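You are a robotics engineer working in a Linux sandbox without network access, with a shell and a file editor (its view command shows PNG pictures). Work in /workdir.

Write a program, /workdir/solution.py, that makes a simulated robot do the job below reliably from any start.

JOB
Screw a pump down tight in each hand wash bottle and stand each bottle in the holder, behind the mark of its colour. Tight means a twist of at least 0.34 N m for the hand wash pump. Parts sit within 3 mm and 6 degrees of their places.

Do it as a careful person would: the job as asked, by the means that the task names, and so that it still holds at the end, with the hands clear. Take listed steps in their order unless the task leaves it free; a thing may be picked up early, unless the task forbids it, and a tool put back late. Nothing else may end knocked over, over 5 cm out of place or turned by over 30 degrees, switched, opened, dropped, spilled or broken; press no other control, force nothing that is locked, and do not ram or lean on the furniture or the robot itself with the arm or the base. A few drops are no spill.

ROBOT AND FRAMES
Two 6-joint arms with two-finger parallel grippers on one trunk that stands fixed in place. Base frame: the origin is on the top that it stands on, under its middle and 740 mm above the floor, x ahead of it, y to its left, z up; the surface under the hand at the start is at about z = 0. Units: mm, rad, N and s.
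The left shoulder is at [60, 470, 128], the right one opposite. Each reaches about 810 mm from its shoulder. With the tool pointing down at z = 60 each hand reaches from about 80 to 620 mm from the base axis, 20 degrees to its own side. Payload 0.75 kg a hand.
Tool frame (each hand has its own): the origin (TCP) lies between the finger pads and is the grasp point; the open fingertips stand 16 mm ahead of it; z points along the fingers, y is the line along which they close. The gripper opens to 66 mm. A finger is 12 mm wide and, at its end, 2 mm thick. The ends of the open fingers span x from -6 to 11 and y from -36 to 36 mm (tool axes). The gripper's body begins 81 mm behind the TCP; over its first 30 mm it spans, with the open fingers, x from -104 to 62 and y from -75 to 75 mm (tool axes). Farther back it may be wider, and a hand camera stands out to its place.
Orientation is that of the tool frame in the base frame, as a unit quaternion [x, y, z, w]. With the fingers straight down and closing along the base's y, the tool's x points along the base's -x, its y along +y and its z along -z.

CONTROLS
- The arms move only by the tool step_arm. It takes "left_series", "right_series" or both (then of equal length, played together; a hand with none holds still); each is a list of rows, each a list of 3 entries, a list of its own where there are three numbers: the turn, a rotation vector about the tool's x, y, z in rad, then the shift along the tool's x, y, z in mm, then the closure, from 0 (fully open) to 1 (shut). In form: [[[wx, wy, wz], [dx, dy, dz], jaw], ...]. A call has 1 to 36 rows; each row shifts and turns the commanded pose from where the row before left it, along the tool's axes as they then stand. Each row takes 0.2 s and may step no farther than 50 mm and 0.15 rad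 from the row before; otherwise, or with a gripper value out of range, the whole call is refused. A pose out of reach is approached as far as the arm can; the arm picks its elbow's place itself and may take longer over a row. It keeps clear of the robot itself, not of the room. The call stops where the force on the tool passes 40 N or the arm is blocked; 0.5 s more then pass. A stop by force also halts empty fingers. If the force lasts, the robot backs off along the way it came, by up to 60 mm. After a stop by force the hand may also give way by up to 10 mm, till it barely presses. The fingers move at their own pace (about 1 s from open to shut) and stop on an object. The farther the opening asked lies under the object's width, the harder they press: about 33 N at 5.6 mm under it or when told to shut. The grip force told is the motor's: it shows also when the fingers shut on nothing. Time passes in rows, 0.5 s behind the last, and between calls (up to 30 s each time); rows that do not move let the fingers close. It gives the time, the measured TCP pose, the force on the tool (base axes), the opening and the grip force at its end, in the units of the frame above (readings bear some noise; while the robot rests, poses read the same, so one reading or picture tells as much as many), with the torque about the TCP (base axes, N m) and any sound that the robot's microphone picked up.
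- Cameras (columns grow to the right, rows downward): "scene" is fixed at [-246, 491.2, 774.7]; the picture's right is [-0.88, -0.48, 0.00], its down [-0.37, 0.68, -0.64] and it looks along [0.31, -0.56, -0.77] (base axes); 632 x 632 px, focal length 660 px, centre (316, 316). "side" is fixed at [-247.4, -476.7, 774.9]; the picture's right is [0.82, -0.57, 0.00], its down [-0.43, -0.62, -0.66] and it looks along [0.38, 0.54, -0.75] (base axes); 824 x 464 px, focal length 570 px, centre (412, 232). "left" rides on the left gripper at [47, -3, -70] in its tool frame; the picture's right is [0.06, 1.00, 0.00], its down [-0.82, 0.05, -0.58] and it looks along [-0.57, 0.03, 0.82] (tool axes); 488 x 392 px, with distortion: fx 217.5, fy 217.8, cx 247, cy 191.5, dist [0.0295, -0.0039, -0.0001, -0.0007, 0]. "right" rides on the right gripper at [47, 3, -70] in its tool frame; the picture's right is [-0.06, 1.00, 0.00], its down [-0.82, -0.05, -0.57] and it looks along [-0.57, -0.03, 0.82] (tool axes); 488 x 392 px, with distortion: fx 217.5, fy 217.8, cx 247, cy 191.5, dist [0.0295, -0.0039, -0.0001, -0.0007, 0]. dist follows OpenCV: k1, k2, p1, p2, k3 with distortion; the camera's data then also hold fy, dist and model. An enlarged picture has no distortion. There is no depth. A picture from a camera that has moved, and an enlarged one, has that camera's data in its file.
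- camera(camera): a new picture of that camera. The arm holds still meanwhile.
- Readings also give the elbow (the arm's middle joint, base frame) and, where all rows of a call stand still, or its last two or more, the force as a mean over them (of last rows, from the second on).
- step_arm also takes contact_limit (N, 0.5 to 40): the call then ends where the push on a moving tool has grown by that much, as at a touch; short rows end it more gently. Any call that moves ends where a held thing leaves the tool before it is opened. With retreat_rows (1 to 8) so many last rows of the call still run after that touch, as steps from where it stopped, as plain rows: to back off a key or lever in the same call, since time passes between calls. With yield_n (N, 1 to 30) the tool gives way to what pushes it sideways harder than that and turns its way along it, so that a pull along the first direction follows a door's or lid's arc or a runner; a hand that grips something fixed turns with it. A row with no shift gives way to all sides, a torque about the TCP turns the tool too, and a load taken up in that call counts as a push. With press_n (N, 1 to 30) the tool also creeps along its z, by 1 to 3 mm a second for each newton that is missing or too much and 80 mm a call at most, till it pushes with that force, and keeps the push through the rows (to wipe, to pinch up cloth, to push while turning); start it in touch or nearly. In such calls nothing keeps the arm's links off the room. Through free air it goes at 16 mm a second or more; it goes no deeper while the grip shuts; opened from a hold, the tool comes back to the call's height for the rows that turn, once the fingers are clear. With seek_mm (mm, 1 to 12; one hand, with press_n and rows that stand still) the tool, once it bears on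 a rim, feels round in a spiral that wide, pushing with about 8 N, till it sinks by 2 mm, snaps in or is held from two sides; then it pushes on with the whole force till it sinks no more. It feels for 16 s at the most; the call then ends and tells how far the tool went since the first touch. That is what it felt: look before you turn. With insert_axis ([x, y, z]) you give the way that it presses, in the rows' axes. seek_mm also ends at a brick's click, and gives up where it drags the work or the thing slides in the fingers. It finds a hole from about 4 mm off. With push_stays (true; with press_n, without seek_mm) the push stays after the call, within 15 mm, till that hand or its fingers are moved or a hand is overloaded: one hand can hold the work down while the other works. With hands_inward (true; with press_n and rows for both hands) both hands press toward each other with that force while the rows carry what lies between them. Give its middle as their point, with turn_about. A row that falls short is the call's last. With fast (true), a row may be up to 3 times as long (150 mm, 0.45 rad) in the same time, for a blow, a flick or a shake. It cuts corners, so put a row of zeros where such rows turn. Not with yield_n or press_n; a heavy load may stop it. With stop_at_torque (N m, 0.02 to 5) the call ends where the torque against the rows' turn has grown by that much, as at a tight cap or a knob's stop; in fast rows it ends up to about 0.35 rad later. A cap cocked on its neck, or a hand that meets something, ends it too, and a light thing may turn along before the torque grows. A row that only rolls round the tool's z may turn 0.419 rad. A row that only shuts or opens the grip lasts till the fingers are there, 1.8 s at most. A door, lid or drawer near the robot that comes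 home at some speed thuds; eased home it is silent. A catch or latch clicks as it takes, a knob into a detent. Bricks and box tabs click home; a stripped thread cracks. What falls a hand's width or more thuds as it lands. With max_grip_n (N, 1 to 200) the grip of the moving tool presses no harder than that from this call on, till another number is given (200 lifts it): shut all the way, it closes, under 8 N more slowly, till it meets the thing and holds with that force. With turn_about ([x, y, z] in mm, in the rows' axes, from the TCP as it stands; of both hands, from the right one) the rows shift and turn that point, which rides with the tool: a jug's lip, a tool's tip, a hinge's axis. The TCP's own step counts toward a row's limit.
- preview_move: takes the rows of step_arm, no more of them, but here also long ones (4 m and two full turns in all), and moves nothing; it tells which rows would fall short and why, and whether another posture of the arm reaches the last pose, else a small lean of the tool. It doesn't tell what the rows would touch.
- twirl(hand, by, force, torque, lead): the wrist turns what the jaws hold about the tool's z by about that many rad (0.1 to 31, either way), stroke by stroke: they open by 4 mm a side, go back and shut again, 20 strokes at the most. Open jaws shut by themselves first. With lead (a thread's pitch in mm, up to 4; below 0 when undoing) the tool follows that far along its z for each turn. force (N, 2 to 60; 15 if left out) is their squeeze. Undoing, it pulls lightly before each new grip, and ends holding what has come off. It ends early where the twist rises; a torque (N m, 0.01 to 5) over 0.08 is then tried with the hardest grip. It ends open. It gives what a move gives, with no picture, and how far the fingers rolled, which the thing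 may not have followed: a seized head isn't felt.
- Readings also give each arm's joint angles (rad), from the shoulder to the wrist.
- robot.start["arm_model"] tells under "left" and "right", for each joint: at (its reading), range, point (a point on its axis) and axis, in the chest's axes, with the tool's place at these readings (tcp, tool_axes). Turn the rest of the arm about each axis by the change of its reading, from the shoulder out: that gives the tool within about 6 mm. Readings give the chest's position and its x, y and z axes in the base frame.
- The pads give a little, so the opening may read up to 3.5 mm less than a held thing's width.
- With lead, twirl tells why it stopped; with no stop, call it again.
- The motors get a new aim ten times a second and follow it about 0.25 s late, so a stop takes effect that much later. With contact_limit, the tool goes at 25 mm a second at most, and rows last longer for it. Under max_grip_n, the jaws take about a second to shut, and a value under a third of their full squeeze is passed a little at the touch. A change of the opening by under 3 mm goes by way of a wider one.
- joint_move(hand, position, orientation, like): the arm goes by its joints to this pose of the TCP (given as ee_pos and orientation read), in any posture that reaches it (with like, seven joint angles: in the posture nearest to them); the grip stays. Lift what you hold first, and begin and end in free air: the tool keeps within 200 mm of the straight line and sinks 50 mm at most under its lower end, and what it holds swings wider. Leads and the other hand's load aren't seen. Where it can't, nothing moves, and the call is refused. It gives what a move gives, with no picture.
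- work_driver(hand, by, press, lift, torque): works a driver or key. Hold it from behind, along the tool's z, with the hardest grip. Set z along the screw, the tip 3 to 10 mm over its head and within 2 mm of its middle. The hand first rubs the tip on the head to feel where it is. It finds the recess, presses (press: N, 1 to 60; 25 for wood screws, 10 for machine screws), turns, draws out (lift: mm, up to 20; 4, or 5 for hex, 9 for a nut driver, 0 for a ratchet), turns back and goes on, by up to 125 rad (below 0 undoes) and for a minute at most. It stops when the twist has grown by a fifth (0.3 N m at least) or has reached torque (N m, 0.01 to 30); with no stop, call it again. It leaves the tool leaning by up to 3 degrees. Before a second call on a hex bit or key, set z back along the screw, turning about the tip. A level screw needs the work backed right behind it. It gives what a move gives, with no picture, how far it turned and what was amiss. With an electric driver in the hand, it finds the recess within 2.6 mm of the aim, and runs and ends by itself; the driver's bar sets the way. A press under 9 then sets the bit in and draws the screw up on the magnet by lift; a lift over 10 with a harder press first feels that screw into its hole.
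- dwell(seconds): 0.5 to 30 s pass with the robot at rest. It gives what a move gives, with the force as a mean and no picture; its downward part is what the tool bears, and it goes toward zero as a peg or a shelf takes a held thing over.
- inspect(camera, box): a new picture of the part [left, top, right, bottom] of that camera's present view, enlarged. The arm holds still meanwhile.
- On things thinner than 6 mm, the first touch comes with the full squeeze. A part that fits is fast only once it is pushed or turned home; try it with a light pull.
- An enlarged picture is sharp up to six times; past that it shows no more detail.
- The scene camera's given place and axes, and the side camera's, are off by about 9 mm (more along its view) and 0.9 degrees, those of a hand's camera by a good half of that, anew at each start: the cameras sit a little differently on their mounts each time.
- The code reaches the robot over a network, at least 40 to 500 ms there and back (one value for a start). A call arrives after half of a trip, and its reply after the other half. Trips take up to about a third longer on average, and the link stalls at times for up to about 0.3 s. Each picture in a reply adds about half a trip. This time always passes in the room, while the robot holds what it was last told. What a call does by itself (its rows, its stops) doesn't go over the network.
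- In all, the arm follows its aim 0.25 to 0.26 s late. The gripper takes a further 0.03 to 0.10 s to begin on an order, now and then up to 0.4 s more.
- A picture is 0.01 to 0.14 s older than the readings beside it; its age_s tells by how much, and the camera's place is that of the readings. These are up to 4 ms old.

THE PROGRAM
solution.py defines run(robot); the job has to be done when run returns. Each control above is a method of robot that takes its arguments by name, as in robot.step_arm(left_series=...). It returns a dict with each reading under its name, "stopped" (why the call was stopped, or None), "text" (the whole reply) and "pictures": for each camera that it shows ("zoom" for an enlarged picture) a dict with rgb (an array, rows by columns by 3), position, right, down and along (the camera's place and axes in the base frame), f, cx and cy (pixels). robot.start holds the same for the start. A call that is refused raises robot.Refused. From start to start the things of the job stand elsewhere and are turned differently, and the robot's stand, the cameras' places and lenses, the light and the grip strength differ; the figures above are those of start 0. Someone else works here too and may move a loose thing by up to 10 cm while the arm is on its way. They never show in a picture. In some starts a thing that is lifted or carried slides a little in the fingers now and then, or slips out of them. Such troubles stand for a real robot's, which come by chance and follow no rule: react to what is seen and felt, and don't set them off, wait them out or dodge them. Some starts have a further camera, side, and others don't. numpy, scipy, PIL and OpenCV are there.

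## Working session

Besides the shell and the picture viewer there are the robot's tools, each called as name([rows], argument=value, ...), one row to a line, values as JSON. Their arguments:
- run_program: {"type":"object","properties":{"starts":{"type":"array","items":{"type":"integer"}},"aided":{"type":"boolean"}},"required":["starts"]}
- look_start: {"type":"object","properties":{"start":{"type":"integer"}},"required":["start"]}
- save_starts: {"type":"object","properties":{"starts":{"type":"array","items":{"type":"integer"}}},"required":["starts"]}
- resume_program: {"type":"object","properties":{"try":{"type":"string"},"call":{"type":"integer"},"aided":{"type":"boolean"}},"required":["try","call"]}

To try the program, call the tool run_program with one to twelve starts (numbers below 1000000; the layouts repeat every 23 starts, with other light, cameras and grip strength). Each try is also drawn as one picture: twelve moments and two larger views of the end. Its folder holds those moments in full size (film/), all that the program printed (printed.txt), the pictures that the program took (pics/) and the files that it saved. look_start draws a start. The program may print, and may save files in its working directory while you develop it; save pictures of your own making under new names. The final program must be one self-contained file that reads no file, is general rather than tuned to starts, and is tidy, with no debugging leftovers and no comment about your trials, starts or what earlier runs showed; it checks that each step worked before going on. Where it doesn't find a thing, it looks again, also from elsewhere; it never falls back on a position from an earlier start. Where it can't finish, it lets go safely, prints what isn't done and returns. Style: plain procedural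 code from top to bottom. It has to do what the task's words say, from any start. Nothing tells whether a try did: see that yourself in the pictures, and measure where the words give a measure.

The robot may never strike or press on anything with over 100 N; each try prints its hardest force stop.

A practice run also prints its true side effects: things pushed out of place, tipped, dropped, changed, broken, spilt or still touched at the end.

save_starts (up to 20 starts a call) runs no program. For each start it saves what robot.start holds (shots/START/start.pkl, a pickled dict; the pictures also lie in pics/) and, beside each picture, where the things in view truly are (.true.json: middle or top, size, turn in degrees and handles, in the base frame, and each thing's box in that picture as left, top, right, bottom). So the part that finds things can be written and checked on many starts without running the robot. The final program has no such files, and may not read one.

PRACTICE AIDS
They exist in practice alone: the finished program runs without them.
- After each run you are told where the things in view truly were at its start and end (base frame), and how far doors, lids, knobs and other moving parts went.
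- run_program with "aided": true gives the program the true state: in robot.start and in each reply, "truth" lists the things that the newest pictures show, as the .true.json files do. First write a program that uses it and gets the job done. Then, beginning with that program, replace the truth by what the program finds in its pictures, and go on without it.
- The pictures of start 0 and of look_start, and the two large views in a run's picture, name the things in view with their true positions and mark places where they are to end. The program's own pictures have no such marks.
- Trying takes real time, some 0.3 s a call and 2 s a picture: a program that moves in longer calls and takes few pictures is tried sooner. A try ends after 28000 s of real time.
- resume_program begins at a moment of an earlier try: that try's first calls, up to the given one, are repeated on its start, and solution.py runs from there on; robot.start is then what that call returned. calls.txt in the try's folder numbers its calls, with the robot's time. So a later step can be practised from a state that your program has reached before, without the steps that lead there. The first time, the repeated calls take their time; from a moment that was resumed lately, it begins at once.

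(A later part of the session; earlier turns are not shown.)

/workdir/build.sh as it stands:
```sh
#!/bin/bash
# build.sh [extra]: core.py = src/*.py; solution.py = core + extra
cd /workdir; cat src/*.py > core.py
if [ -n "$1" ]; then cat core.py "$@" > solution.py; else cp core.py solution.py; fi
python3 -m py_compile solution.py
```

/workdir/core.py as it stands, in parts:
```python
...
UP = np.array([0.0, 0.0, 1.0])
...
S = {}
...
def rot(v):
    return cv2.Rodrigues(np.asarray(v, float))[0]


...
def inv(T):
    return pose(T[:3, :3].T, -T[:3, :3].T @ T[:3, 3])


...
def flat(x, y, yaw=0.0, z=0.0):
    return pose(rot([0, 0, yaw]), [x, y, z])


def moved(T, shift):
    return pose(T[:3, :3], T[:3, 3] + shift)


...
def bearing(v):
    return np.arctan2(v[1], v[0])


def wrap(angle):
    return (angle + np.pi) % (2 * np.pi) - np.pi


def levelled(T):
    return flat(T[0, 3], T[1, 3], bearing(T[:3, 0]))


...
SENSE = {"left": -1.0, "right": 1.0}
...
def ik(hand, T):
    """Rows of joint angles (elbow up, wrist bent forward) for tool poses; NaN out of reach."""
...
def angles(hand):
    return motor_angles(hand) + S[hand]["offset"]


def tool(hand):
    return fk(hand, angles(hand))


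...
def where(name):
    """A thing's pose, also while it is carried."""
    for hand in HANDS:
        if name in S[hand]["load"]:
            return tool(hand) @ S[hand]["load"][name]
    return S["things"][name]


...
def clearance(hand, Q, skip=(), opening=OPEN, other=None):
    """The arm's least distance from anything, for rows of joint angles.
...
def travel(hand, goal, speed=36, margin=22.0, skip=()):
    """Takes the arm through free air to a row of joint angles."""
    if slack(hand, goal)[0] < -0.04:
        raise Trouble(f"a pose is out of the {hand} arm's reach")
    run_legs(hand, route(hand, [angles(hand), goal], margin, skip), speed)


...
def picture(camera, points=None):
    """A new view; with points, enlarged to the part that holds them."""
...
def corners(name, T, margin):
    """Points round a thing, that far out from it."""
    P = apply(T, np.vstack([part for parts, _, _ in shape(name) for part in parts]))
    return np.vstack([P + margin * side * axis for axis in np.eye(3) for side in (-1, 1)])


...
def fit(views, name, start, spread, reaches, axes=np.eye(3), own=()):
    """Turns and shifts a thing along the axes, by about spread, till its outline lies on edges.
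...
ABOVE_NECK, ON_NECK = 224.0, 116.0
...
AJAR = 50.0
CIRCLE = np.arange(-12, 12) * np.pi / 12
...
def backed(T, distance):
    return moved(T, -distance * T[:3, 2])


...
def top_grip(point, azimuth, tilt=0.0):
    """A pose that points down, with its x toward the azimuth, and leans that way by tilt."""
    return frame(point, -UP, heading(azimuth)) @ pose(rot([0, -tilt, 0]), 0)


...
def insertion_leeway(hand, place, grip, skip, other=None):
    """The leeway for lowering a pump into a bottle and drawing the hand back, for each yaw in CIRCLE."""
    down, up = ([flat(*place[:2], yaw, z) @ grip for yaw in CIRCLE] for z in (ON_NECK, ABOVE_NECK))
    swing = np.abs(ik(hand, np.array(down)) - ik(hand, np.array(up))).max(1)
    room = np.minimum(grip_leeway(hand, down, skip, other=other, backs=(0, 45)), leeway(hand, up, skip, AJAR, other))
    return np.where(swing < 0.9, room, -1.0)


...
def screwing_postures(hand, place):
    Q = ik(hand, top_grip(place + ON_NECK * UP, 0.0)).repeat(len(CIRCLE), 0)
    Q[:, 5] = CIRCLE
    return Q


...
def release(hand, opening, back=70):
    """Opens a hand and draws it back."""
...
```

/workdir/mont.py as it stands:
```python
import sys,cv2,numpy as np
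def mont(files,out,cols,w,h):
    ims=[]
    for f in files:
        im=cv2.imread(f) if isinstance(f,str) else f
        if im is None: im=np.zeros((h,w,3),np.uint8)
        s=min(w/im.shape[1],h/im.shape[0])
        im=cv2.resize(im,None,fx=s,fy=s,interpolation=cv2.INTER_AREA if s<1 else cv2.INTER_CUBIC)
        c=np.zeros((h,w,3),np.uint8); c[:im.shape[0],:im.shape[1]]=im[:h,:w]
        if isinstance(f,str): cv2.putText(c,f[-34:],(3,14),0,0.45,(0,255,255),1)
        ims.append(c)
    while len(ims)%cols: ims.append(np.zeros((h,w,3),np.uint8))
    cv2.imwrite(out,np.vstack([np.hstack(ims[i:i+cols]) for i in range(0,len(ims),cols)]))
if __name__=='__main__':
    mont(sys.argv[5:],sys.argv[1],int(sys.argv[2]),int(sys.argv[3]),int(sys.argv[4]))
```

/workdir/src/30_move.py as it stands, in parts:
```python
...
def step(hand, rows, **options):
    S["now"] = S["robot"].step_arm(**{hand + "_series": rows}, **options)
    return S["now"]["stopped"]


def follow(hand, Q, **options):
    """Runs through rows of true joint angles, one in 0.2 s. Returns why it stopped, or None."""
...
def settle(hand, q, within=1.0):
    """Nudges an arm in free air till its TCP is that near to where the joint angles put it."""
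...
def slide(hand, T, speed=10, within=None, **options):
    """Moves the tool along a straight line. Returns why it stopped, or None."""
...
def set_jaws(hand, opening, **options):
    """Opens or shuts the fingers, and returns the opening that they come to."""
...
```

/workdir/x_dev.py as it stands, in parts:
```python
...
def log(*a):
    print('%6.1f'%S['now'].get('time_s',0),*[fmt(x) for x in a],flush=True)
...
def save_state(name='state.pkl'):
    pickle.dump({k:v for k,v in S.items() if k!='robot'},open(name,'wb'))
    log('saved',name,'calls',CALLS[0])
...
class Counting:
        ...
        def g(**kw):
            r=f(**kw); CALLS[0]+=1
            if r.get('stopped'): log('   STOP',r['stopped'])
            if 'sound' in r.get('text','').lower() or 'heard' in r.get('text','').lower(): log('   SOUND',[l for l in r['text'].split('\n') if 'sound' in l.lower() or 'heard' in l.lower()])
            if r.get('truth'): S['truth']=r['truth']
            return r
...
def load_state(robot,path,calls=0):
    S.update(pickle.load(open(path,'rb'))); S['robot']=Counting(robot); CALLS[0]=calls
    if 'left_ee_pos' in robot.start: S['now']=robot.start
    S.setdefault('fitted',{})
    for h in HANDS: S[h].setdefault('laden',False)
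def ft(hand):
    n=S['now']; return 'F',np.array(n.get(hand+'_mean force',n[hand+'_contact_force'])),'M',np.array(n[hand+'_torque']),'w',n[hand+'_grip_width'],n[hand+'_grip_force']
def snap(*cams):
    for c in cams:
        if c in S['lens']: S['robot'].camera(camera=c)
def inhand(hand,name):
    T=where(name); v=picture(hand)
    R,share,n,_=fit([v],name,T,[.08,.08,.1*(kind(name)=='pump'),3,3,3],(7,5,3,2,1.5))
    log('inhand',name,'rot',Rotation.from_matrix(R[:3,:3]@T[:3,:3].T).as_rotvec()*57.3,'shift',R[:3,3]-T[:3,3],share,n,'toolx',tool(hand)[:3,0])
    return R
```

```bash
cd /workdir; cat runs/015_start8/printed.txt | head -60 | cut -c1-220
```

```text
 190.8 leaflet [385.47 -45.42  -1.46]
 190.8 holder [184.03 -59.25   0.07]
 190.8 blue bottle [  63.61 -139.88   -0.01]
 190.8 purple bottle [104.71 125.37  -0.01]
 190.8 first pump [133.56 272.68  15.98]
 190.8 second pump [  88.89 -262.18   15.93]
 190.8 [100. 165.   0.] 2.47
 202.8   settle left [ 1.48  1.56 -4.04] [-6.81  4.65  8.27  3.6  -2.18 -7.7 ] F [-0.2  1.7 -0.3] M [ 0.06  0.04 -0.05] w 49.90 0.10
 204.0   settle left [ 1.02 -1.64  0.74] [-1.31  3.72 -6.86 -1.69  0.6  -0.7 ] F [ 0.   0.  -1.5] M [-0.04  0.01 -0.05] w 49.90 0.10
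 204.0 sight left purple bottle ([106.41 127.13  -0.03] [ 1.69  1.76 -0.01] 0.93 117)
 206.6   settle left [-0.58 -1.78  1.24] [ 3.58  1.12 -5.67 -2.25 -0.36  5.32] F [ 0.3 -0.4  1.3] M [ 0.09 -0.01 -0.01] w 49.90 0.20
 207.7   settle left [-1.47 -1.39  1.02] [ 3.71  0.39 -4.03  1.82 -0.18  5.32] F [-0.1  0.   0.2] M [-0.06 -0.03  0.01] w 49.90 0.00
 208.9   settle left [ 0.12 -1.2   0.44] [ 3.17  1.14 -2.9  -5.48 -1.85  5.32] F [-0.1 -2.4  1.4] M [ 0.    0.   -0.02] w 49.90 0.00
 210.1   settle left [-1.76 -0.72  0.53] [ 3.73  0.72 -2.72  2.84  1.51  1.32] F [ 0.2 -2.1 -1. ] M [-0.05 -0.03  0.04] w 49.90 0.10
 211.2 sight left purple bottle ([106.24 126.99  -0.05] [-0.17 -0.14 -0.02] 0.95 115)
 214.2   settle left [-0.  -2.1  2.3] [ 0.4  -5.29 -1.64  0.75 -7.55 -1.58] F [ 0.1 -1.2  1.3] M [0.08 0.04 0.07] w 49.90 0.10
 215.3   settle left [ 1.08  1.4  -0.48] [-0.12  2.88 -1.8  -6.54  8.8   5.42] F [ 0.7 -0.1  0.9] M [-0.09  0.04 -0.02] w 49.90 0.00
 216.5   settle left [-0.23  0.41 -0.55] [-0.67  3.33 -2.15  2.16  5.32  5.42] F [-1.  -2.   0.3] M [ 0.05 -0.06  0.05] w 49.90 0.10
 216.5 at grip [-0.01  0.   -0.01  0.23  0.41  0.55]
 218.8 gripped 24.50 [-0.01  0.01 -0.    1.11  0.79  0.39]
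 220.3   settle left [-0.06 -0.33  1.23] [ 0.2   0.23 -4.65  0.11  5.53 -0.08] F [ 0.9  0.5 -0.7] M [-0.04  0.02  0.03] w 24.50 21.60
 220.3 lifted 24.50 [-0.06 -0.33  6.23]
 220.3 inhand purple bottle rot [ 1.17 -0.52  0.  ] shift [-0.69  3.43 -5.01] 0.84 104 toolx [-1. -0.  0.]
 222.9   settle left [-1.18 -1.2   1.06] [ 2.86  3.6  -7.81  2.37  6.87  3.18] F [ 1.3 -3.8 -0.6] M [ 0.01 -0.02 -0.07] w 24.50 22.50
 224.5   settle left [-0.88 -0.83  1.04] [ 2.91  3.12 -7.2   0.4   7.56  3.18] F [ 0.5 -3.9  0.5] M [-0.06  0.08  0.01] w 24.50 21.70
 225.7   settle left [-0.98 -0.59  1.06] [ 3.08  1.8  -5.83  0.5   6.73  3.18] F [ 0.11 -3.62 -0.1 ] M [-0.08  0.01  0.02] w 24.50 22.70
 226.8   settle left [-0.89 -0.5   1.06] [ 2.83  1.69 -5.69  0.35  6.9   3.18] F [ 0.06 -3.35  0.22] M [-0.02  0.05  0.01] w 24.50 22.20
 228.0   settle left [-0.89 -0.41  1.05] [ 2.8   1.55 -5.52  0.33  7.09  3.18] F [-0.05 -3.5  -0.02] M [-0.06  0.03  0.  ] w 24.50 21.90
 231.1 down 24.50 [ 0.09 -0.92  5.76]
 231.1 inhand purple bottle rot [ 1.6  -0.24  0.  ] shift [-1.4   4.16 -4.6 ] 0.89 104 toolx [-1. -0.  0.]
 237.8 sight left purple bottle ([ 98.44 168.77  -0.03] [-2.    4.72 -5.75] 0.94 118)
 243.6   settle left [-4.32 -1.98  2.64] [24.81 -7.6  -5.79 -4.95  6.99 25.56] F [-1.  -1.3 -3.2] M [-0.04 -0.05  0.14] w 50.30 0.10
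 244.8   settle left [ 1.72 -1.06 -1.95] [ 1.21  9.59  1.23  1.49 -0.49  0.56] F [ 0.5 -1.5  1.9] M [0.03 0.01 0.05] w 50.30 0.00
 251.1   settle right [1.97 1.95 1.55] [ -0.98   2.37 -14.43  -7.13  -2.65   4.68] F [-0.9 -2.4  2.2] M [-0.05  0.02  0.03] w 66.10 0.10
 252.2   settle right [-1.38 -1.45 -2.74] [ 0.7   2.41  5.32 -0.44  3.22 -0.32] F [ 0.7  2.9 -0.9] M [-0.06 -0.04 -0.05] w 66.10 0.00
 253.4   settle right [ 0.72  1.26 -0.75] [ 0.37  2.36 -2.62  2.02 -5.69 -2.32] F [ 1.   1.6 -1.4] M [-0.04 -0.01  0.06] w 66.10 0.20
 253.4 sight right purple bottle ([ 99.85 169.26  -0.01] [1.41 0.5  0.02] 0.84 128)
 256.0   settle right [-0.81  1.39  1.46] [ 2.66 -1.43 -2.98  0.37 -4.5  -1.98] F [-2.8 -5.2  0.6] M [ 0.03 -0.04  0.11] w 66.10 0.10
 257.1   settle right [-1.13  0.79  1.06] [ 2.39 -0.32 -3.65 -1.32 -0.73  2.02] F [-1.3 -2.3  1. ] M [ 0.07 -0.04 -0.03] w 66.10 0.00
 258.3   settle right [-1.02  0.69  0.86] [ 2.14 -0.1  -3.43 -1.41 -0.56  2.02] F [0.1 0.3 0.8] M [ 0.01 -0.03 -0.01] w 66.10 0.00
 259.4   settle right [-1.02  0.6   0.56] [ 2.08  0.22 -3.16 -1.55 -0.5   2.02] F [ 0.2 -0.1  0.3] M [ 0.01 -0.02 -0.02] w 66.10 0.00
 260.6 sight right purple bottle ([ 99.52 169.57   0.06] [-0.33  0.3   0.08] 0.83 125)
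 263.6   settle right [0.14 0.52 2.96] [ 0.81 -8.33  5.15  0.08 -5.97  0.42] F [-1.9 -4.3  0.9] M [-0.03 -0.02  0.04] w 66.10 0.10
 264.7   settle right [-0.65  0.5   0.47] [ 0.76  3.77 -7.71 -0.46  4.19  2.42] F [-2.2 -7.3  1.8] M [ 0.03 -0.05 -0.06] w 66.10 0.00
 264.7 at grip [-0.   -0.   -0.   -0.65  0.02  0.68]
 267.3 gripped 54.00 [-0.01 -0.   -0.   -0.88  0.38  0.72]
 267.3 F [-1.14 -2.84  2.12] M [-0.11  0.02  0.03] w 54.00 22.40
 267.3 18.39
 275.4   settle left [0.3 0.8 0. ] [ -8.94  -7.73   1.23   8.68  -3.74 -10.87] F [-0.4 -2.4  0.6] M [ 0.1  -0.03 -0.06] w 50.30 0.10
 275.4 sight left first pump ([135.8  268.65  15.61] [ 2.24 -4.03 -0.37] 0.92 151)
 278.2   settle left [ 0.97  1.34 -1.7 ] [-7.13 -0.45  6.52 -0.75 -9.42 -5.44] F [-1.3 -0.4  1.8] M [ 0.06 -0.02  0.02] w 50.30 0.00
 279.4   settle left [ 1.35  1.74 -1.3 ] [-5.51  2.96  3.53  0.38 -1.1  -3.44] F [0.8 1.9 0. ] M [ 0.    0.02 -0.03] w 50.30 0.00
 280.5   settle left [-0.17 -0.85  0.56] [-3.42 -3.24 -1.65  2.34 -2.99 -1.44] F [ 0.9 -0.4 -2. ] M [ 0.03 -0.04 -0.01] w 50.30 0.00
 281.7   settle left [ 0.4  -0.8  -0.33] [-4.05  3.89 -2.04 -1.25 -3.02  5.56] F [0.9 0.1 0.4] M [-0.01  0.03 -0.04] w 50.30 0.10
 281.7 sight left first pump ([136.05 268.52  15.34] [ 0.25 -0.13 -0.27] 0.94 136)
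 284.9   settle left [-0.7   0.52 -1.08] [-2.6  -1.06  2.81  3.9  -8.39 -8.23] F [-0.7  0.5  1.3] M [ 0.01 -0.03  0.03] w 50.30 0.10
 286.1   settle left [-0.31  0.55 -0.95] [-2.7  -0.48  2.73  1.83 -6.8  -8.23] F [0.9 1.1 0.5] M [-0.03  0.05 -0.05] w 50.30 0.10
 287.2   settle left [-0.8  -1.86  0.04] [-2.38  1.33 -4.7   3.84 -5.01 -8.23] F [-0.3  1.7 -0.4] M [ 0.03 -0.02  0.05] w 50.30 0.10
 288.4   settle left [-0.55 -0.85 -0.33] [ 1.34  2.67 -1.29 -1.64 -2.6   7.77] F [ 0.1 -0.7  1.8] M [-0.02  0.05 -0.04] w 50.30 0.10
 289.5 at grip [ 0.    0.   -0.    0.47 -0.02 -0.68]
```

```bash
cd /workdir; cat > x1.py <<'E'
def run(robot):
    load_state(robot,'/workdir/runs/015_start8/state.pkl',133); S['verbose']=0
    b,pump,top,side,az=S['job']
    S['things'][b]=levelled(where(b)); S[side]['load']={}
    R=inhand(top,pump)
    place=where(b)[:3,3]; grip=inv(S[top]['load'][pump])
    room=insertion_leeway(top,place,grip,(b,pump)); log(room)
    yaw=CIRCLE[room.argmax()]
    at=lambda z: flat(*where(b)[:2,3],yaw,z)@grip
    travel(top,ik(top,at(ABOVE_NECK+8))[0]); settle(top,ik(top,at(ABOVE_NECK+8))[0],1.0)
    R=inhand(top,pump)
    v=picture(top,corners(b,where(b),10)); r=fit([v],b,where(b),[.005,.005,0,5,5,.3],(5,3,2,1.5)); log('bottle',r[0][:3,3]-where(b)[:3,3],r[1],r[2])
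    pickle.dump((v,r[0],R),open('v.pkl','wb'))
    save_state('state0.pkl')
    tip=np.array([4,0,-99.5])
    off=-(rot([0,0,yaw])@tip)*[1,1,0]
    slide(top,moved(at(ABOVE_NECK),off),5,within=1); snap(top); log(*ft(top))
    slide(top,moved(at(195),off),5); snap(top); log(*ft(top))
    slide(top,at(160),5,within=1); snap(top); log(*ft(top))
    slide(top,at(130),4,within=1); snap(top); log(*ft(top)); log(where(pump)[:3,3]-where(b)[:3,3])
    save_state('state1.pkl')
    for z in (124,120,116,112,108):
        slide(top,at(z),2); log(z,where(pump)[:3,3]-where(b)[:3,3],*ft(top))
    R=inhand(top,pump)
    v=S['robot'].inspect(camera='side',box=[330,290,450,410])
    save_state('state2.pkl')
    release(top,AJAR,45); snap(top)
    v=S['robot'].inspect(camera='side',box=[330,290,450,410])
    save_state('state3.pkl')
E
./build.sh x_dev.py x1.py
```

```text
(no output)
```

resume_program(try="015_start8", call=133)

```text
start 8: the program ran to its end; ended at 342 s after 32 calls; force stops 0; side effects: wash purple is still touched; picture: runs/016_start8/film.png
truly, at the start (base frame, mm): bottle holder middle [184.0, -58.0, 14.0], turned -87.0 degrees; hand wash bottle middle [65.0, -139.0, 56.0], turned -70.0 degrees; hand wash bottle middle [105.0, 128.0, 56.0], turned -34.0 degrees; hand wash pump middle [166.0, 248.0, 11.0], turned -105.0 degrees; hand wash pump middle [126.0, -275.0, 11.0], turned -90.0 degrees; hand wash leaflet middle [386.0, -48.0, 133.0], turned -100.0 degrees
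truly, at the end (base frame, mm): bottle holder middle [184.0, -58.0, 14.0], turned -87.0 degrees; hand wash bottle middle [65.0, -139.0, 56.0], turned -70.0 degrees; hand wash bottle middle [99.0, 170.0, 56.0], turned -34.0 degrees; hand wash pump middle [106.0, 182.0, 77.0], turned 60.0 degrees; hand wash pump middle [126.0, -275.0, 11.0], turned -90.0 degrees; hand wash leaflet middle [386.0, -48.0, 133.0], turned -100.0 degrees
 294.3 inhand first pump rot [ 0.14 -0.18  0.03] shift [ 1.01 -0.16  0.44] 0.97 80 toolx [-0.82  0.2  -0.54]
 294.3 [-71.04 -56.38 -32.31 -35.55 -41.55 -40.63 -16.22  -6.98  -5.05  -3.7  -42.56  -1.    -1.   -40.19   5.49  15.    15.    14.57   5.62  -7.62 -43.73 -43.05 -63.7  -73.67]
 304.9 inhand first pump rot [ 0.13  0.12 -0.36] shift [-0.34 -0.21 -1.39] 0.91 78 toolx [ 0.54 -0.11  0.83]
 304.9 bottle [ 1.88 -1.27 -0.04] 0.85 88
 304.9 saved state0.pkl calls 138
 312.1 F [-1.1 -2.3 -0.4] M [-0.02  0.04 -0.01] w 29.80 22.20
 315.1 F [-0.4 -0.3  0.9] M [0.1  0.   0.03] w 29.80 22.70
 319.6 F [-0.5  0.8  0.9] M [-0.02 -0.01  0.  ] w 29.80 22.10
 325.2 F [ 0.3 -1.6 -2.7] M [-0.04 -0.01  0.  ] w 29.80 22.30
 325.2 [ -0.19   0.77 129.68]
 325.2 saved state1.pkl calls 153
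 327.7 124 [ -0.31  -0.49 122.68] F [ 0.2 -0.4  0.5] M [ 0.08 -0.05  0.04] w 29.80 21.50
 329.5 120 [ -0.09  -0.23 119.58] F [-0.8 -0.1  1.9] M [ 0.08 -0.03  0.03] w 29.80 22.10
 331.2 116 [ -0.33   0.43 114.84] F [ 0.  -0.4  1. ] M [ 0.06 -0.02  0.02] w 29.80 22.50
 333.0 112 [ -0.44  -0.23 112.78] F [0.1 2.3 3.6] M [0.   0.12 0.05] w 29.80 22.00
 335.0 108 [  0.85  -1.25 112.46] F [-1.3  2.6 10.7] M [ 0.36 -0.09  0.08] w 29.80 21.60
 335.0 inhand first pump rot [ 0.96 -5.05  2.29] shift [ 3.44 -0.47 -2.64] 0.93 55 toolx [ 0.52 -0.11  0.84]
 335.0 saved state2.pkl calls 160
 341.1 saved state3.pkl calls 165
```

```bash
cd /workdir; P=runs/016_start8/pics; ls $P/*.png; python3 mont.py v/a.png 4 440 360 $(ls $P/*.png)
```

```text
runs/016_start8/pics/166_scene.png
runs/016_start8/pics/167_left.png
runs/016_start8/pics/170_left.png
runs/016_start8/pics/171_zoom.png
runs/016_start8/pics/178_left.png
runs/016_start8/pics/180_left.png
runs/016_start8/pics/183_left.png
runs/016_start8/pics/187_left.png
runs/016_start8/pics/194_left.png
runs/016_start8/pics/195_zoom.png
runs/016_start8/pics/199_left.png
runs/016_start8/pics/200_zoom.png
```

View /workdir/v/a.png

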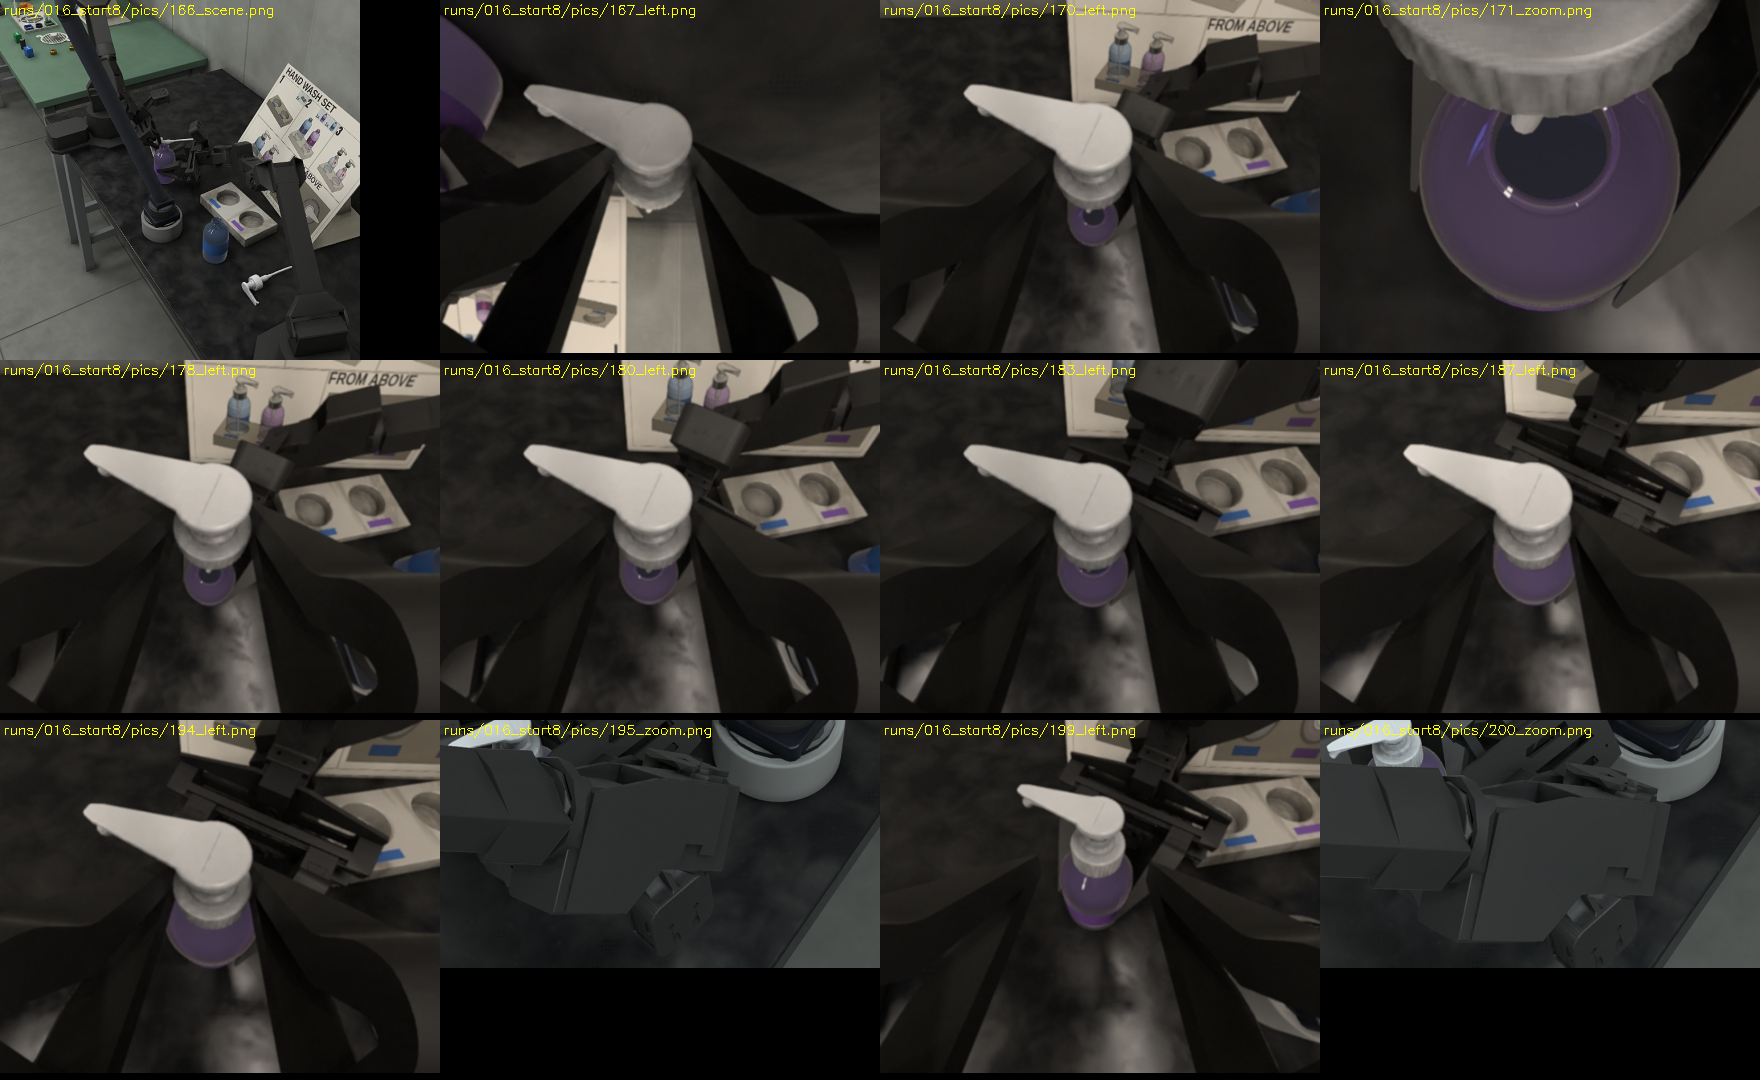

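```bash
cd /workdir; cat > x1.py <<'E'
def run(robot):
    load_state(robot,'/workdir/runs/016_start8/state3.pkl',165); S['verbose']=0
    b,pump,top,side,az=S['job']; s=SENSE[top]
    place=where(b)[:3,3]
    Q=screwing_postures(top,place); log(clearance(top,Q,(b,pump),AJAR))
    T=where(pump); S['things'][pump]=flat(*place[:2],bearing(T[:3,0]),112.5)
    def look():
        T=where(pump); v=picture(top,corners(pump,T,5)[::1])
        R,share,n,_=fit([v],pump,T,[.03,.03,.2,3,3,3],(7,5,3,2,1.5))
        log('pump',R[:3,3],'tilt',R[:3,2],'yaw %.2f'%bearing(R[:3,0]),'dyaw %.2f'%wrap(bearing(R[:3,0])-bearing(T[:3,0])),share,n)
        S['things'][pump]=R
    tight=False
    for k in range(6):
        T=where(pump)
        c=[top_grip(T[:3,3]+7.5*UP,bearing(T[:3,0])+a) for a in (0,np.pi)]
        Q=ik(top,np.array(c)); ok=[i for i in (0,1) if abs(Q[i,5])<2.9]; i=min(ok,key=lambda i:s*Q[i,5]); a=(0,np.pi)[i]
        travel(top,ik(top,backed(c[i],45))[0],margin=10); look()
        T=where(pump); g=top_grip(T[:3,3]+7.5*UP,bearing(T[:3,0])+a)
        slide(top,g,6,within=1.0); log('at',tool(top)[:3,3]-g[:3,3],*ft(top))
        set_jaws(top,0); log('shut',tool(top)[:3,3]-g[:3,3],*ft(top))
        held=inv(tool(top))@T
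        if k==0: save_state('state0.pkl')
        q=angles(top); q0=ik(top,g)[0]; turned=0
        while s*q0[5]+turned<2.85-0.4:
            turned+=0.4
            goal=moved(g,-UP*(1+3*turned/6.28)); qq=ik(top,goal)[0]
            Q=np.array([qq]*4); Q[:,5]=q0[5]+s*(turned-0.3+0.1*np.arange(4))
            follow(top,Q)
            M=np.array(S['now'][top+'_torque'])
            log('turn %.1f lag %.3f'%(turned,s*(Q[-1,5]-angles(top)[5])),tool(top)[:3,3]-g[:3,3],*ft(top),'|',*ft(side)[:4])
            if abs(M[2])>0.2: tight=True; break
        S['things'][pump]=tool(top)@held
        if tight: save_state('state1.pkl'); break
        set_jaws(top,AJAR); slide(top,backed(tool(top),45))
    snap(top,side,'side')
E
./build.sh x_dev.py x1.py
```

```text
(no output)
```

resume_program(try="016_start8", call=165)

```text
start 8: the program ran to its end; ended at 438 s after 52 calls; force stops 0; side effects: wash blue pump is still touched; wash purple is still touched; picture: runs/017_start8/film.png
truly, at the start (base frame, mm): bottle holder middle [184.0, -58.0, 14.0], turned -87.0 degrees; hand wash bottle middle [65.0, -139.0, 56.0], turned -70.0 degrees; hand wash bottle middle [105.0, 128.0, 56.0], turned -34.0 degrees; hand wash pump middle [166.0, 248.0, 11.0], turned -105.0 degrees; hand wash pump middle [126.0, -275.0, 11.0], turned -90.0 degrees; hand wash leaflet middle [386.0, -48.0, 133.0], turned -100.0 degrees
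truly, at the end (base frame, mm): bottle holder middle [184.0, -58.0, 14.0], turned -87.0 degrees; hand wash bottle middle [65.0, -139.0, 56.0], turned -70.0 degrees; hand wash bottle middle [99.0, 170.0, 56.0], turned -35.0 degrees; hand wash pump middle [96.0, 157.0, 72.0], turned -105.0 degrees; hand wash pump middle [126.0, -275.0, 11.0], turned -90.0 degrees; hand wash leaflet middle [386.0, -48.0, 133.0], turned -100.0 degrees
  5.3] M [-0.03  0.2   0.13] w 29.90 22.30 | F [ 0.3 -0.9  1.2] M [ 0.21 -0.16  0.  ]
 378.3 turn 4.4 lag -0.005 [ 0.03  0.01 -2.46] F [ 0.2 -0.1  4.8] M [ 0.05 -0.07  0.11] w 29.90 22.20 | F [ 0.1 -0.3  1.2] M [ 0.17 -0.1  -0.01]
 379.9 turn 4.8 lag -0.002 [ 0.21 -0.16 -2.75] F [-1.   1.6 10.7] M [0.3  0.01 0.14] w 29.90 21.60 | F [-0.1 -1.9  1.3] M [ 0.23 -0.08 -0.09]
 381.4 turn 5.2 lag -0.006 [ 0.2  -0.06 -2.94] F [-1.1  2.   7. ] M [ 0.18 -0.18  0.13] w 29.90 21.90 | F [ 0.5 -1.5  1.9] M [ 0.13  0.04 -0.08]
 393.8 pump [ 99.89 169.47 109.59] tilt [-0.    0.01  1.  ] yaw 2.15 dyaw 0.00 1.00 64
 398.4 at [ 0.33  0.01 -0.61] F [ 0.8 -1.5  1.2] M [ 0.    0.06 -0.04] w 50.10 0.10
 400.7 shut [ 0.24  0.01 -0.82] F [ 0.76 -2.34  3.98] M [ 0.03  0.07 -0.02] w 30.00 22.10
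 402.2 turn 0.4 lag -0.002 [ 0.19  0.02 -1.01] F [-1.1 -1.4  4.6] M [ 0.24 -0.06  0.15] w 30.00 21.60 | F [-0.1  0.   0.7] M [ 0.02 -0.02 -0.06]
 403.8 turn 0.8 lag -0.002 [ 0.59  0.12 -1.23] F [ 0.2 -0.8  5.3] M [0.19 0.02 0.12] w 30.00 21.50 | F [-0.6 -0.2  0.5] M [ 0.08 -0.02  0.  ]
 405.3 turn 1.2 lag 0.002 [ 0.5   0.1  -1.43] F [-0.6  0.   6.3] M [0.27 0.09 0.12] w 30.00 22.10 | F [ 0.  -0.1  0.4] M [ 0.14  0.   -0.06]
 406.9 turn 1.6 lag -0.005 [ 0.36  0.12 -1.73] F [-0.6  0.2  7.4] M [0.32 0.02 0.15] w 30.00 22.30 | F [ 0.4 -0.4  1.7] M [ 0.11 -0.01 -0.06]
 408.4 turn 2.0 lag 0.001 [ 0.1   0.12 -1.74] F [ 0.3 -1.   5.8] M [0.31 0.05 0.11] w 30.00 22.50 | F [ 0.1 -1.   0.8] M [-0.03  0.02 -0.03]
 410.0 turn 2.4 lag 0.000 [ 0.19  0.23 -1.93] F [-0.7  1.4  3.3] M [ 0.19 -0.01  0.14] w 30.00 22.10 | F [-0.8 -1.1  1.6] M [ 0.07  0.06 -0.03]
 411.5 turn 2.8 lag 0.000 [ 0.19  0.2  -2.13] F [-1.2  3.4  4. ] M [0.12 0.01 0.14] w 30.00 22.20 | F [-0.2 -1.   2.6] M [ 0.15 -0.04 -0.11]
 413.1 turn 3.2 lag -0.002 [ 0.29  0.1  -2.45] F [-0.2  3.   3.4] M [ 0.11 -0.01  0.12] w 30.00 21.90 | F [-0.2 -1.8  0.7] M [ 0.25 -0.07 -0.12]
 425.6 pump [100.13 169.66 107.81] tilt [-0.    0.01  1.  ] yaw -1.06 dyaw -0.01 0.99 68
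 431.3 at [ 0.15 -0.63 -0.59] F [-0.6  0.  -1.3] M [ 0.03 -0.01  0.07] w 50.00 0.10
 433.6 shut [ 0.35 -0.47 -0.43] F [-0.05  0.04  0.12] M [ 0.1  -0.03  0.01] w 30.00 21.90
 435.1 turn 0.4 lag -0.000 [ 0.09 -0.42 -0.57] F [-0.7  0.2  0.2] M [-0.02  0.01  0.15] w 30.00 21.90 | F [1.2 1.9 0.6] M [-0.12  0.06 -0.01]
 436.7 turn 0.8 lag 0.009 [-0.21 -0.51 -0.87] F [-1.1  1.2  3.2] M [0.   0.11 0.43] w 30.00 22.30 | F [-0.6  1.1  2. ] M [-0.11 -0.05 -0.28]
 436.7 saved state1.pkl calls 214
```

```bash
cd /workdir; cat runs/017_start8/printed.txt | cut -c1-220
```

```text
 341.7 [18.39 26.81 26.93 26.37 27.64 24.54 17.13 15.09 15.42 16.1  15.09 14.93 18.39 26.81 23.04 22.88 24.1  24.54 17.13 15.09 15.42 16.33 15.09 14.93]
 354.3 pump [ 99.85 169.45 112.21] tilt [-0. -0.  1.] yaw 1.07 dyaw 0.03 0.97 78
 358.9 at [0.7  0.02 0.06] F [-0.2  0.   0.2] M [-0.06 -0.02  0.02] w 49.80 0.20
 361.2 shut [ 0.43 -0.02  0.04] F [ 0.62 -0.38  3.59] M [ 0.02  0.04 -0.02] w 29.90 21.70
 361.2 saved state0.pkl calls 172
 362.7 turn 0.4 lag -0.002 [ 0.52  0.03 -0.25] F [-0.9 -1.4  5.2] M [0.25 0.   0.1 ] w 29.90 21.90 | F [0.1 0.3 1.3] M [-0.05 -0.11 -0.03]
 364.3 turn 0.8 lag -0.003 [ 0.53 -0.07 -0.42] F [-0.6 -0.5  9. ] M [0.37 0.06 0.12] w 29.90 21.20 | F [-0.3 -0.5  1.1] M [ 0.   -0.12 -0.01]
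 365.8 turn 1.2 lag 0.004 [ 0.5  -0.15 -0.44] F [-0.1  1.6  7.6] M [0.21 0.18 0.13] w 29.90 22.00 | F [-0.1 -0.3  1.1] M [ 0.05 -0.15 -0.03]
 367.4 turn 1.6 lag 0.001 [ 0.51 -0.28 -0.66] F [-0.7  1.1  7.5] M [ 0.07 -0.12  0.14] w 29.90 21.80 | F [-0.6 -0.6  1.2] M [ 0.05 -0.08 -0.04]
 368.9 turn 2.0 lag 0.001 [ 0.51 -0.36 -0.84] F [-0.1  3.1  8.7] M [-0.02 -0.07  0.14] w 29.90 22.10 | F [0.1 0.7 1.3] M [ 0.22 -0.04 -0.04]
 370.5 turn 2.4 lag 0.009 [ 0.29 -0.35 -1.12] F [-0.4  1.6  6.6] M [0.15 0.14 0.1 ] w 29.90 21.90 | F [-0.3  0.5  1.1] M [ 0.08 -0.15 -0.03]
 372.1 turn 2.8 lag -0.007 [ 0.2  -0.4  -1.37] F [-0.5  1.3  3. ] M [ 0.14 -0.19  0.11] w 29.90 21.40 | F [ 1.  -1.3  1.3] M [ 0.05  0.   -0.04]
 373.6 turn 3.2 lag -0.005 [ 0.11 -0.35 -1.66] F [0.2 2.  7.2] M [ 0.13 -0.11  0.1 ] w 29.90 22.40 | F [-0.2 -0.9  1.6] M [ 0.14 -0.07 -0.05]
 375.2 turn 3.6 lag 0.001 [ 0.11 -0.17 -1.93] F [-1.1 -1.1  9.5] M [0.4  0.05 0.12] w 29.90 22.20 | F [ 0.1 -1.6  1.8] M [-0.02 -0.18 -0.02]
 376.7 turn 4.0 lag 0.007 [ 0.02 -0.07 -2.12] F [-0.5  0.3  5.3] M [-0.03  0.2   0.13] w 29.90 22.30 | F [ 0.3 -0.9  1.2] M [ 0.21 -0.16  0.  ]
 378.3 turn 4.4 lag -0.005 [ 0.03  0.01 -2.46] F [ 0.2 -0.1  4.8] M [ 0.05 -0.07  0.11] w 29.90 22.20 | F [ 0.1 -0.3  1.2] M [ 0.17 -0.1  -0.01]
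 379.9 turn 4.8 lag -0.002 [ 0.21 -0.16 -2.75] F [-1.   1.6 10.7] M [0.3  0.01 0.14] w 29.90 21.60 | F [-0.1 -1.9  1.3] M [ 0.23 -0.08 -0.09]
 381.4 turn 5.2 lag -0.006 [ 0.2  -0.06 -2.94] F [-1.1  2.   7. ] M [ 0.18 -0.18  0.13] w 29.90 21.90 | F [ 0.5 -1.5  1.9] M [ 0.13  0.04 -0.08]
 393.8 pump [ 99.89 169.47 109.59] tilt [-0.    0.01  1.  ] yaw 2.15 dyaw 0.00 1.00 64
 398.4 at [ 0.33  0.01 -0.61] F [ 0.8 -1.5  1.2] M [ 0.    0.06 -0.04] w 50.10 0.10
 400.7 shut [ 0.24  0.01 -0.82] F [ 0.76 -2.34  3.98] M [ 0.03  0.07 -0.02] w 30.00 22.10
 402.2 turn 0.4 lag -0.002 [ 0.19  0.02 -1.01] F [-1.1 -1.4  4.6] M [ 0.24 -0.06  0.15] w 30.00 21.60 | F [-0.1  0.   0.7] M [ 0.02 -0.02 -0.06]
 403.8 turn 0.8 lag -0.002 [ 0.59  0.12 -1.23] F [ 0.2 -0.8  5.3] M [0.19 0.02 0.12] w 30.00 21.50 | F [-0.6 -0.2  0.5] M [ 0.08 -0.02  0.  ]
 405.3 turn 1.2 lag 0.002 [ 0.5   0.1  -1.43] F [-0.6  0.   6.3] M [0.27 0.09 0.12] w 30.00 22.10 | F [ 0.  -0.1  0.4] M [ 0.14  0.   -0.06]
 406.9 turn 1.6 lag -0.005 [ 0.36  0.12 -1.73] F [-0.6  0.2  7.4] M [0.32 0.02 0.15] w 30.00 22.30 | F [ 0.4 -0.4  1.7] M [ 0.11 -0.01 -0.06]
 408.4 turn 2.0 lag 0.001 [ 0.1   0.12 -1.74] F [ 0.3 -1.   5.8] M [0.31 0.05 0.11] w 30.00 22.50 | F [ 0.1 -1.   0.8] M [-0.03  0.02 -0.03]
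 410.0 turn 2.4 lag 0.000 [ 0.19  0.23 -1.93] F [-0.7  1.4  3.3] M [ 0.19 -0.01  0.14] w 30.00 22.10 | F [-0.8 -1.1  1.6] M [ 0.07  0.06 -0.03]
 411.5 turn 2.8 lag 0.000 [ 0.19  0.2  -2.13] F [-1.2  3.4  4. ] M [0.12 0.01 0.14] w 30.00 22.20 | F [-0.2 -1.   2.6] M [ 0.15 -0.04 -0.11]
 413.1 turn 3.2 lag -0.002 [ 0.29  0.1  -2.45] F [-0.2  3.   3.4] M [ 0.11 -0.01  0.12] w 30.00 21.90 | F [-0.2 -1.8  0.7] M [ 0.25 -0.07 -0.12]
 425.6 pump [100.13 169.66 107.81] tilt [-0.    0.01  1.  ] yaw -1.06 dyaw -0.01 0.99 68
 431.3 at [ 0.15 -0.63 -0.59] F [-0.6  0.  -1.3] M [ 0.03 -0.01  0.07] w 50.00 0.10
 433.6 shut [ 0.35 -0.47 -0.43] F [-0.05  0.04  0.12] M [ 0.1  -0.03  0.01] w 30.00 21.90
 435.1 turn 0.4 lag -0.000 [ 0.09 -0.42 -0.57] F [-0.7  0.2  0.2] M [-0.02  0.01  0.15] w 30.00 21.90 | F [1.2 1.9 0.6] M [-0.12  0.06 -0.01]
 436.7 turn 0.8 lag 0.009 [-0.21 -0.51 -0.87] F [-1.1  1.2  3.2] M [0.   0.11 0.43] w 30.00 22.30 | F [-0.6  1.1  2. ] M [-0.11 -0.05 -0.28]
 436.7 saved state1.pkl calls 214
```

```bash
cd /workdir; cat > x1.py <<'E'
def run(robot):
    load_state(robot,'/workdir/runs/017_start8/state1.pkl',214); S['verbose']=0
    b,pump,top,side,az=S['job']; s=SENSE[top]
    q0=angles(top); held=inv(tool(top))@where(pump)
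    still=[[0,0,0],[0,0,0],1.0]
    def roll(a,n=2):
        step(top,[[[0,0,a/n],[0,0,0],S[top]['jaw']]]*n); S[top]['command']=S[top]['command']+[0,0,0,0,0,s*a]
    r=S['robot'].dwell(seconds=1.0); print(r['text']); print([k for k in r])
    tot=0
    for k in range(26):
        roll(0.05); tot+=0.05
        log('cmd %.2f real %.3f'%(tot,s*(angles(top)[5]-q0[5])),*ft(top),'|',*ft(side)[:4])
    S['things'][pump]=tool(top)@held
    set_jaws(top,AJAR); slide(top,backed(tool(top),45))
    T=where(pump); v=picture(top,corners(pump,T,25))
    R,share,n,_=fit([v],pump,T,[.03,.03,.5,3,3,3],(20,12,7,5,3,2,1.5))
    log('pump',R[:3,3],'tilt',R[:3,2],'yaw %.2f'%bearing(R[:3,0]),'dyaw %.2f'%wrap(bearing(R[:3,0])-bearing(T[:3,0])),share,n)
    for a in (-.3,-.3,-.3,-.05,-.05,.3,.3,.05,.05,.05,.05):
        roll(a,3); log(a,*ft(top))
E
./build.sh x_dev.py x1.py
```

```text
(no output)
```

resume_program(try="017_start8", call=214)

```text
start 8: the program ran to its end; ended at 488 s after 42 calls; force stops 0; side effects: wash purple is still touched; picture: runs/018_start8/film.png
truly, at the start (base frame, mm): bottle holder middle [184.0, -58.0, 14.0], turned -87.0 degrees; hand wash bottle middle [65.0, -139.0, 56.0], turned -70.0 degrees; hand wash bottle middle [105.0, 128.0, 56.0], turned -34.0 degrees; hand wash pump middle [166.0, 248.0, 11.0], turned -105.0 degrees; hand wash pump middle [126.0, -275.0, 11.0], turned -90.0 degrees; hand wash leaflet middle [386.0, -48.0, 133.0], turned -100.0 degrees
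truly, at the end (base frame, mm): bottle holder middle [184.0, -58.0, 14.0], turned -87.0 degrees; hand wash bottle middle [65.0, -139.0, 56.0], turned -70.0 degrees; hand wash bottle middle [98.0, 168.0, 56.0], turned -46.0 degrees; hand wash pump middle [89.0, 158.0, 72.0], turned -130.0 degrees; hand wash pump middle [126.0, -275.0, 11.0], turned -90.0 degrees; hand wash leaflet middle [386.0, -48.0, 133.0], turned -100.0 degrees
 real 0.660 F [-1.2  1.6  2.7] M [-0.14  0.05  0.42] w 30.10 22.10 | F [-0.6  0.2  1.4] M [-0.01  0.04 -0.3 ]
 453.9 cmd 0.70 real 0.705 F [-0.5  0.7  2.2] M [-0.01  0.09  0.37] w 30.00 22.40 | F [-0.2  1.1  0.3] M [ 0.05 -0.15 -0.34]
 455.1 cmd 0.75 real 0.753 F [0.5 1.3 3.3] M [-0.03 -0.03  0.57] w 30.00 22.40 | F [-1.3  0.8  2. ] M [ 0.12 -0.12 -0.48]
 456.2 cmd 0.80 real 0.805 F [ 0.9 -0.5  5.1] M [0.13 0.04 0.54] w 30.10 22.10 | F [-1.4  0.2  1.5] M [ 0.03 -0.13 -0.41]
 457.5 cmd 0.85 real 0.857 F [0.6 1.3 5.3] M [0.03 0.09 0.53] w 30.60 21.90 | F [-0.2 -0.3  1.7] M [ 0.07 -0.11 -0.44]
 458.6 cmd 0.90 real 0.904 F [0.7 0.6 6.1] M [0.05 0.11 0.49] w 30.70 22.40 | F [0.1 0.2 1.9] M [-0.03 -0.16 -0.42]
 459.8 cmd 0.95 real 0.953 F [0.7 0.3 3.8] M [-0.03 -0.07  0.42] w 30.70 21.90 | F [-0.1 -0.3  2.4] M [-0.08 -0.07 -0.39]
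 460.9 cmd 1.00 real 1.011 F [0.4 1.1 3.1] M [ 0.07 -0.05  0.34] w 30.20 21.90 | F [-0.8  1.2  0.9] M [-0.12 -0.03 -0.15]
 462.1 cmd 1.05 real 1.053 F [0.5 1.9 5.5] M [0.15 0.05 0.49] w 29.90 22.50 | F [-1.   1.4  2.3] M [-0.09 -0.06 -0.4 ]
 463.2 cmd 1.10 real 1.100 F [0.8 0.4 2.9] M [0.   0.1  0.46] w 29.90 21.90 | F [-1.5  0.5  1.9] M [-0.06 -0.13 -0.37]
 464.4 cmd 1.15 real 1.144 F [ 0.9 -1.1  5.4] M [0.28 0.17 0.68] w 29.90 21.80 | F [-0.2  0.5  1.5] M [-0.05 -0.15 -0.6 ]
 465.5 cmd 1.20 real 1.194 F [ 0.8 -0.2  8.4] M [0.31 0.43 0.69] w 30.20 21.80 | F [-1.9  1.6  1.7] M [ 0.04 -0.21 -0.63]
 466.7 cmd 1.25 real 1.253 F [ 0.8 -0.8  7.4] M [0.26 0.25 0.44] w 30.20 22.20 | F [-2.2  0.3  1.1] M [-0.03 -0.01 -0.42]
 467.9 cmd 1.30 real 1.304 F [-0.2 -0.6  8.2] M [0.51 0.12 0.45] w 30.30 22.30 | F [-1.6  3.1  0.8] M [-0.03  0.12 -0.26]
 472.3 pump [ 97.93 168.91 108.28] tilt [0.   0.02 1.  ] yaw -2.83 dyaw 0.30 0.55 74
 474.4 -0.30 F [ 0.1  0.5 -1.7] M [-0.02 -0.01  0.01] w 50.30 0.00
 475.7 -0.30 F [-0.9 -0.1 -1.6] M [ 0.06 -0.02 -0.06] w 50.30 0.10
 477.1 -0.30 F [-0.2 -1.8 -0.3] M [ 0.08  0.02 -0.06] w 50.30 0.10
 478.4 -0.05 F [ 0.5 -0.2 -0.7] M [-0.08  0.   -0.06] w 50.30 0.00
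 479.8 -0.05 F [-0.1 -0.9 -0.1] M [-0.08 -0.03 -0.04] w 50.30 0.10
 481.1 0.30 F [ 0.2 -0.6 -1. ] M [-0.05  0.04  0.04] w 50.30 0.10
 482.5 0.30 F [ 0.8 -0.7 -0.5] M [-0.05  0.06  0.05] w 50.30 0.10
 484.0 0.05 F [-0.4  0.7 -0.9] M [ 0.03 -0.03  0.  ] w 50.30 0.10
 485.4 0.05 F [ 0.5 -0.5 -0.4] M [-0.05  0.    0.04] w 50.30 0.10
 486.7 0.05 F [-1.4  1.  -1.1] M [-0.07  0.01  0.04] w 50.30 0.00
 488.1 0.05 F [ 0.   0.3 -1.9] M [-0.05 -0.02  0.05] w 50.30 0.10
```

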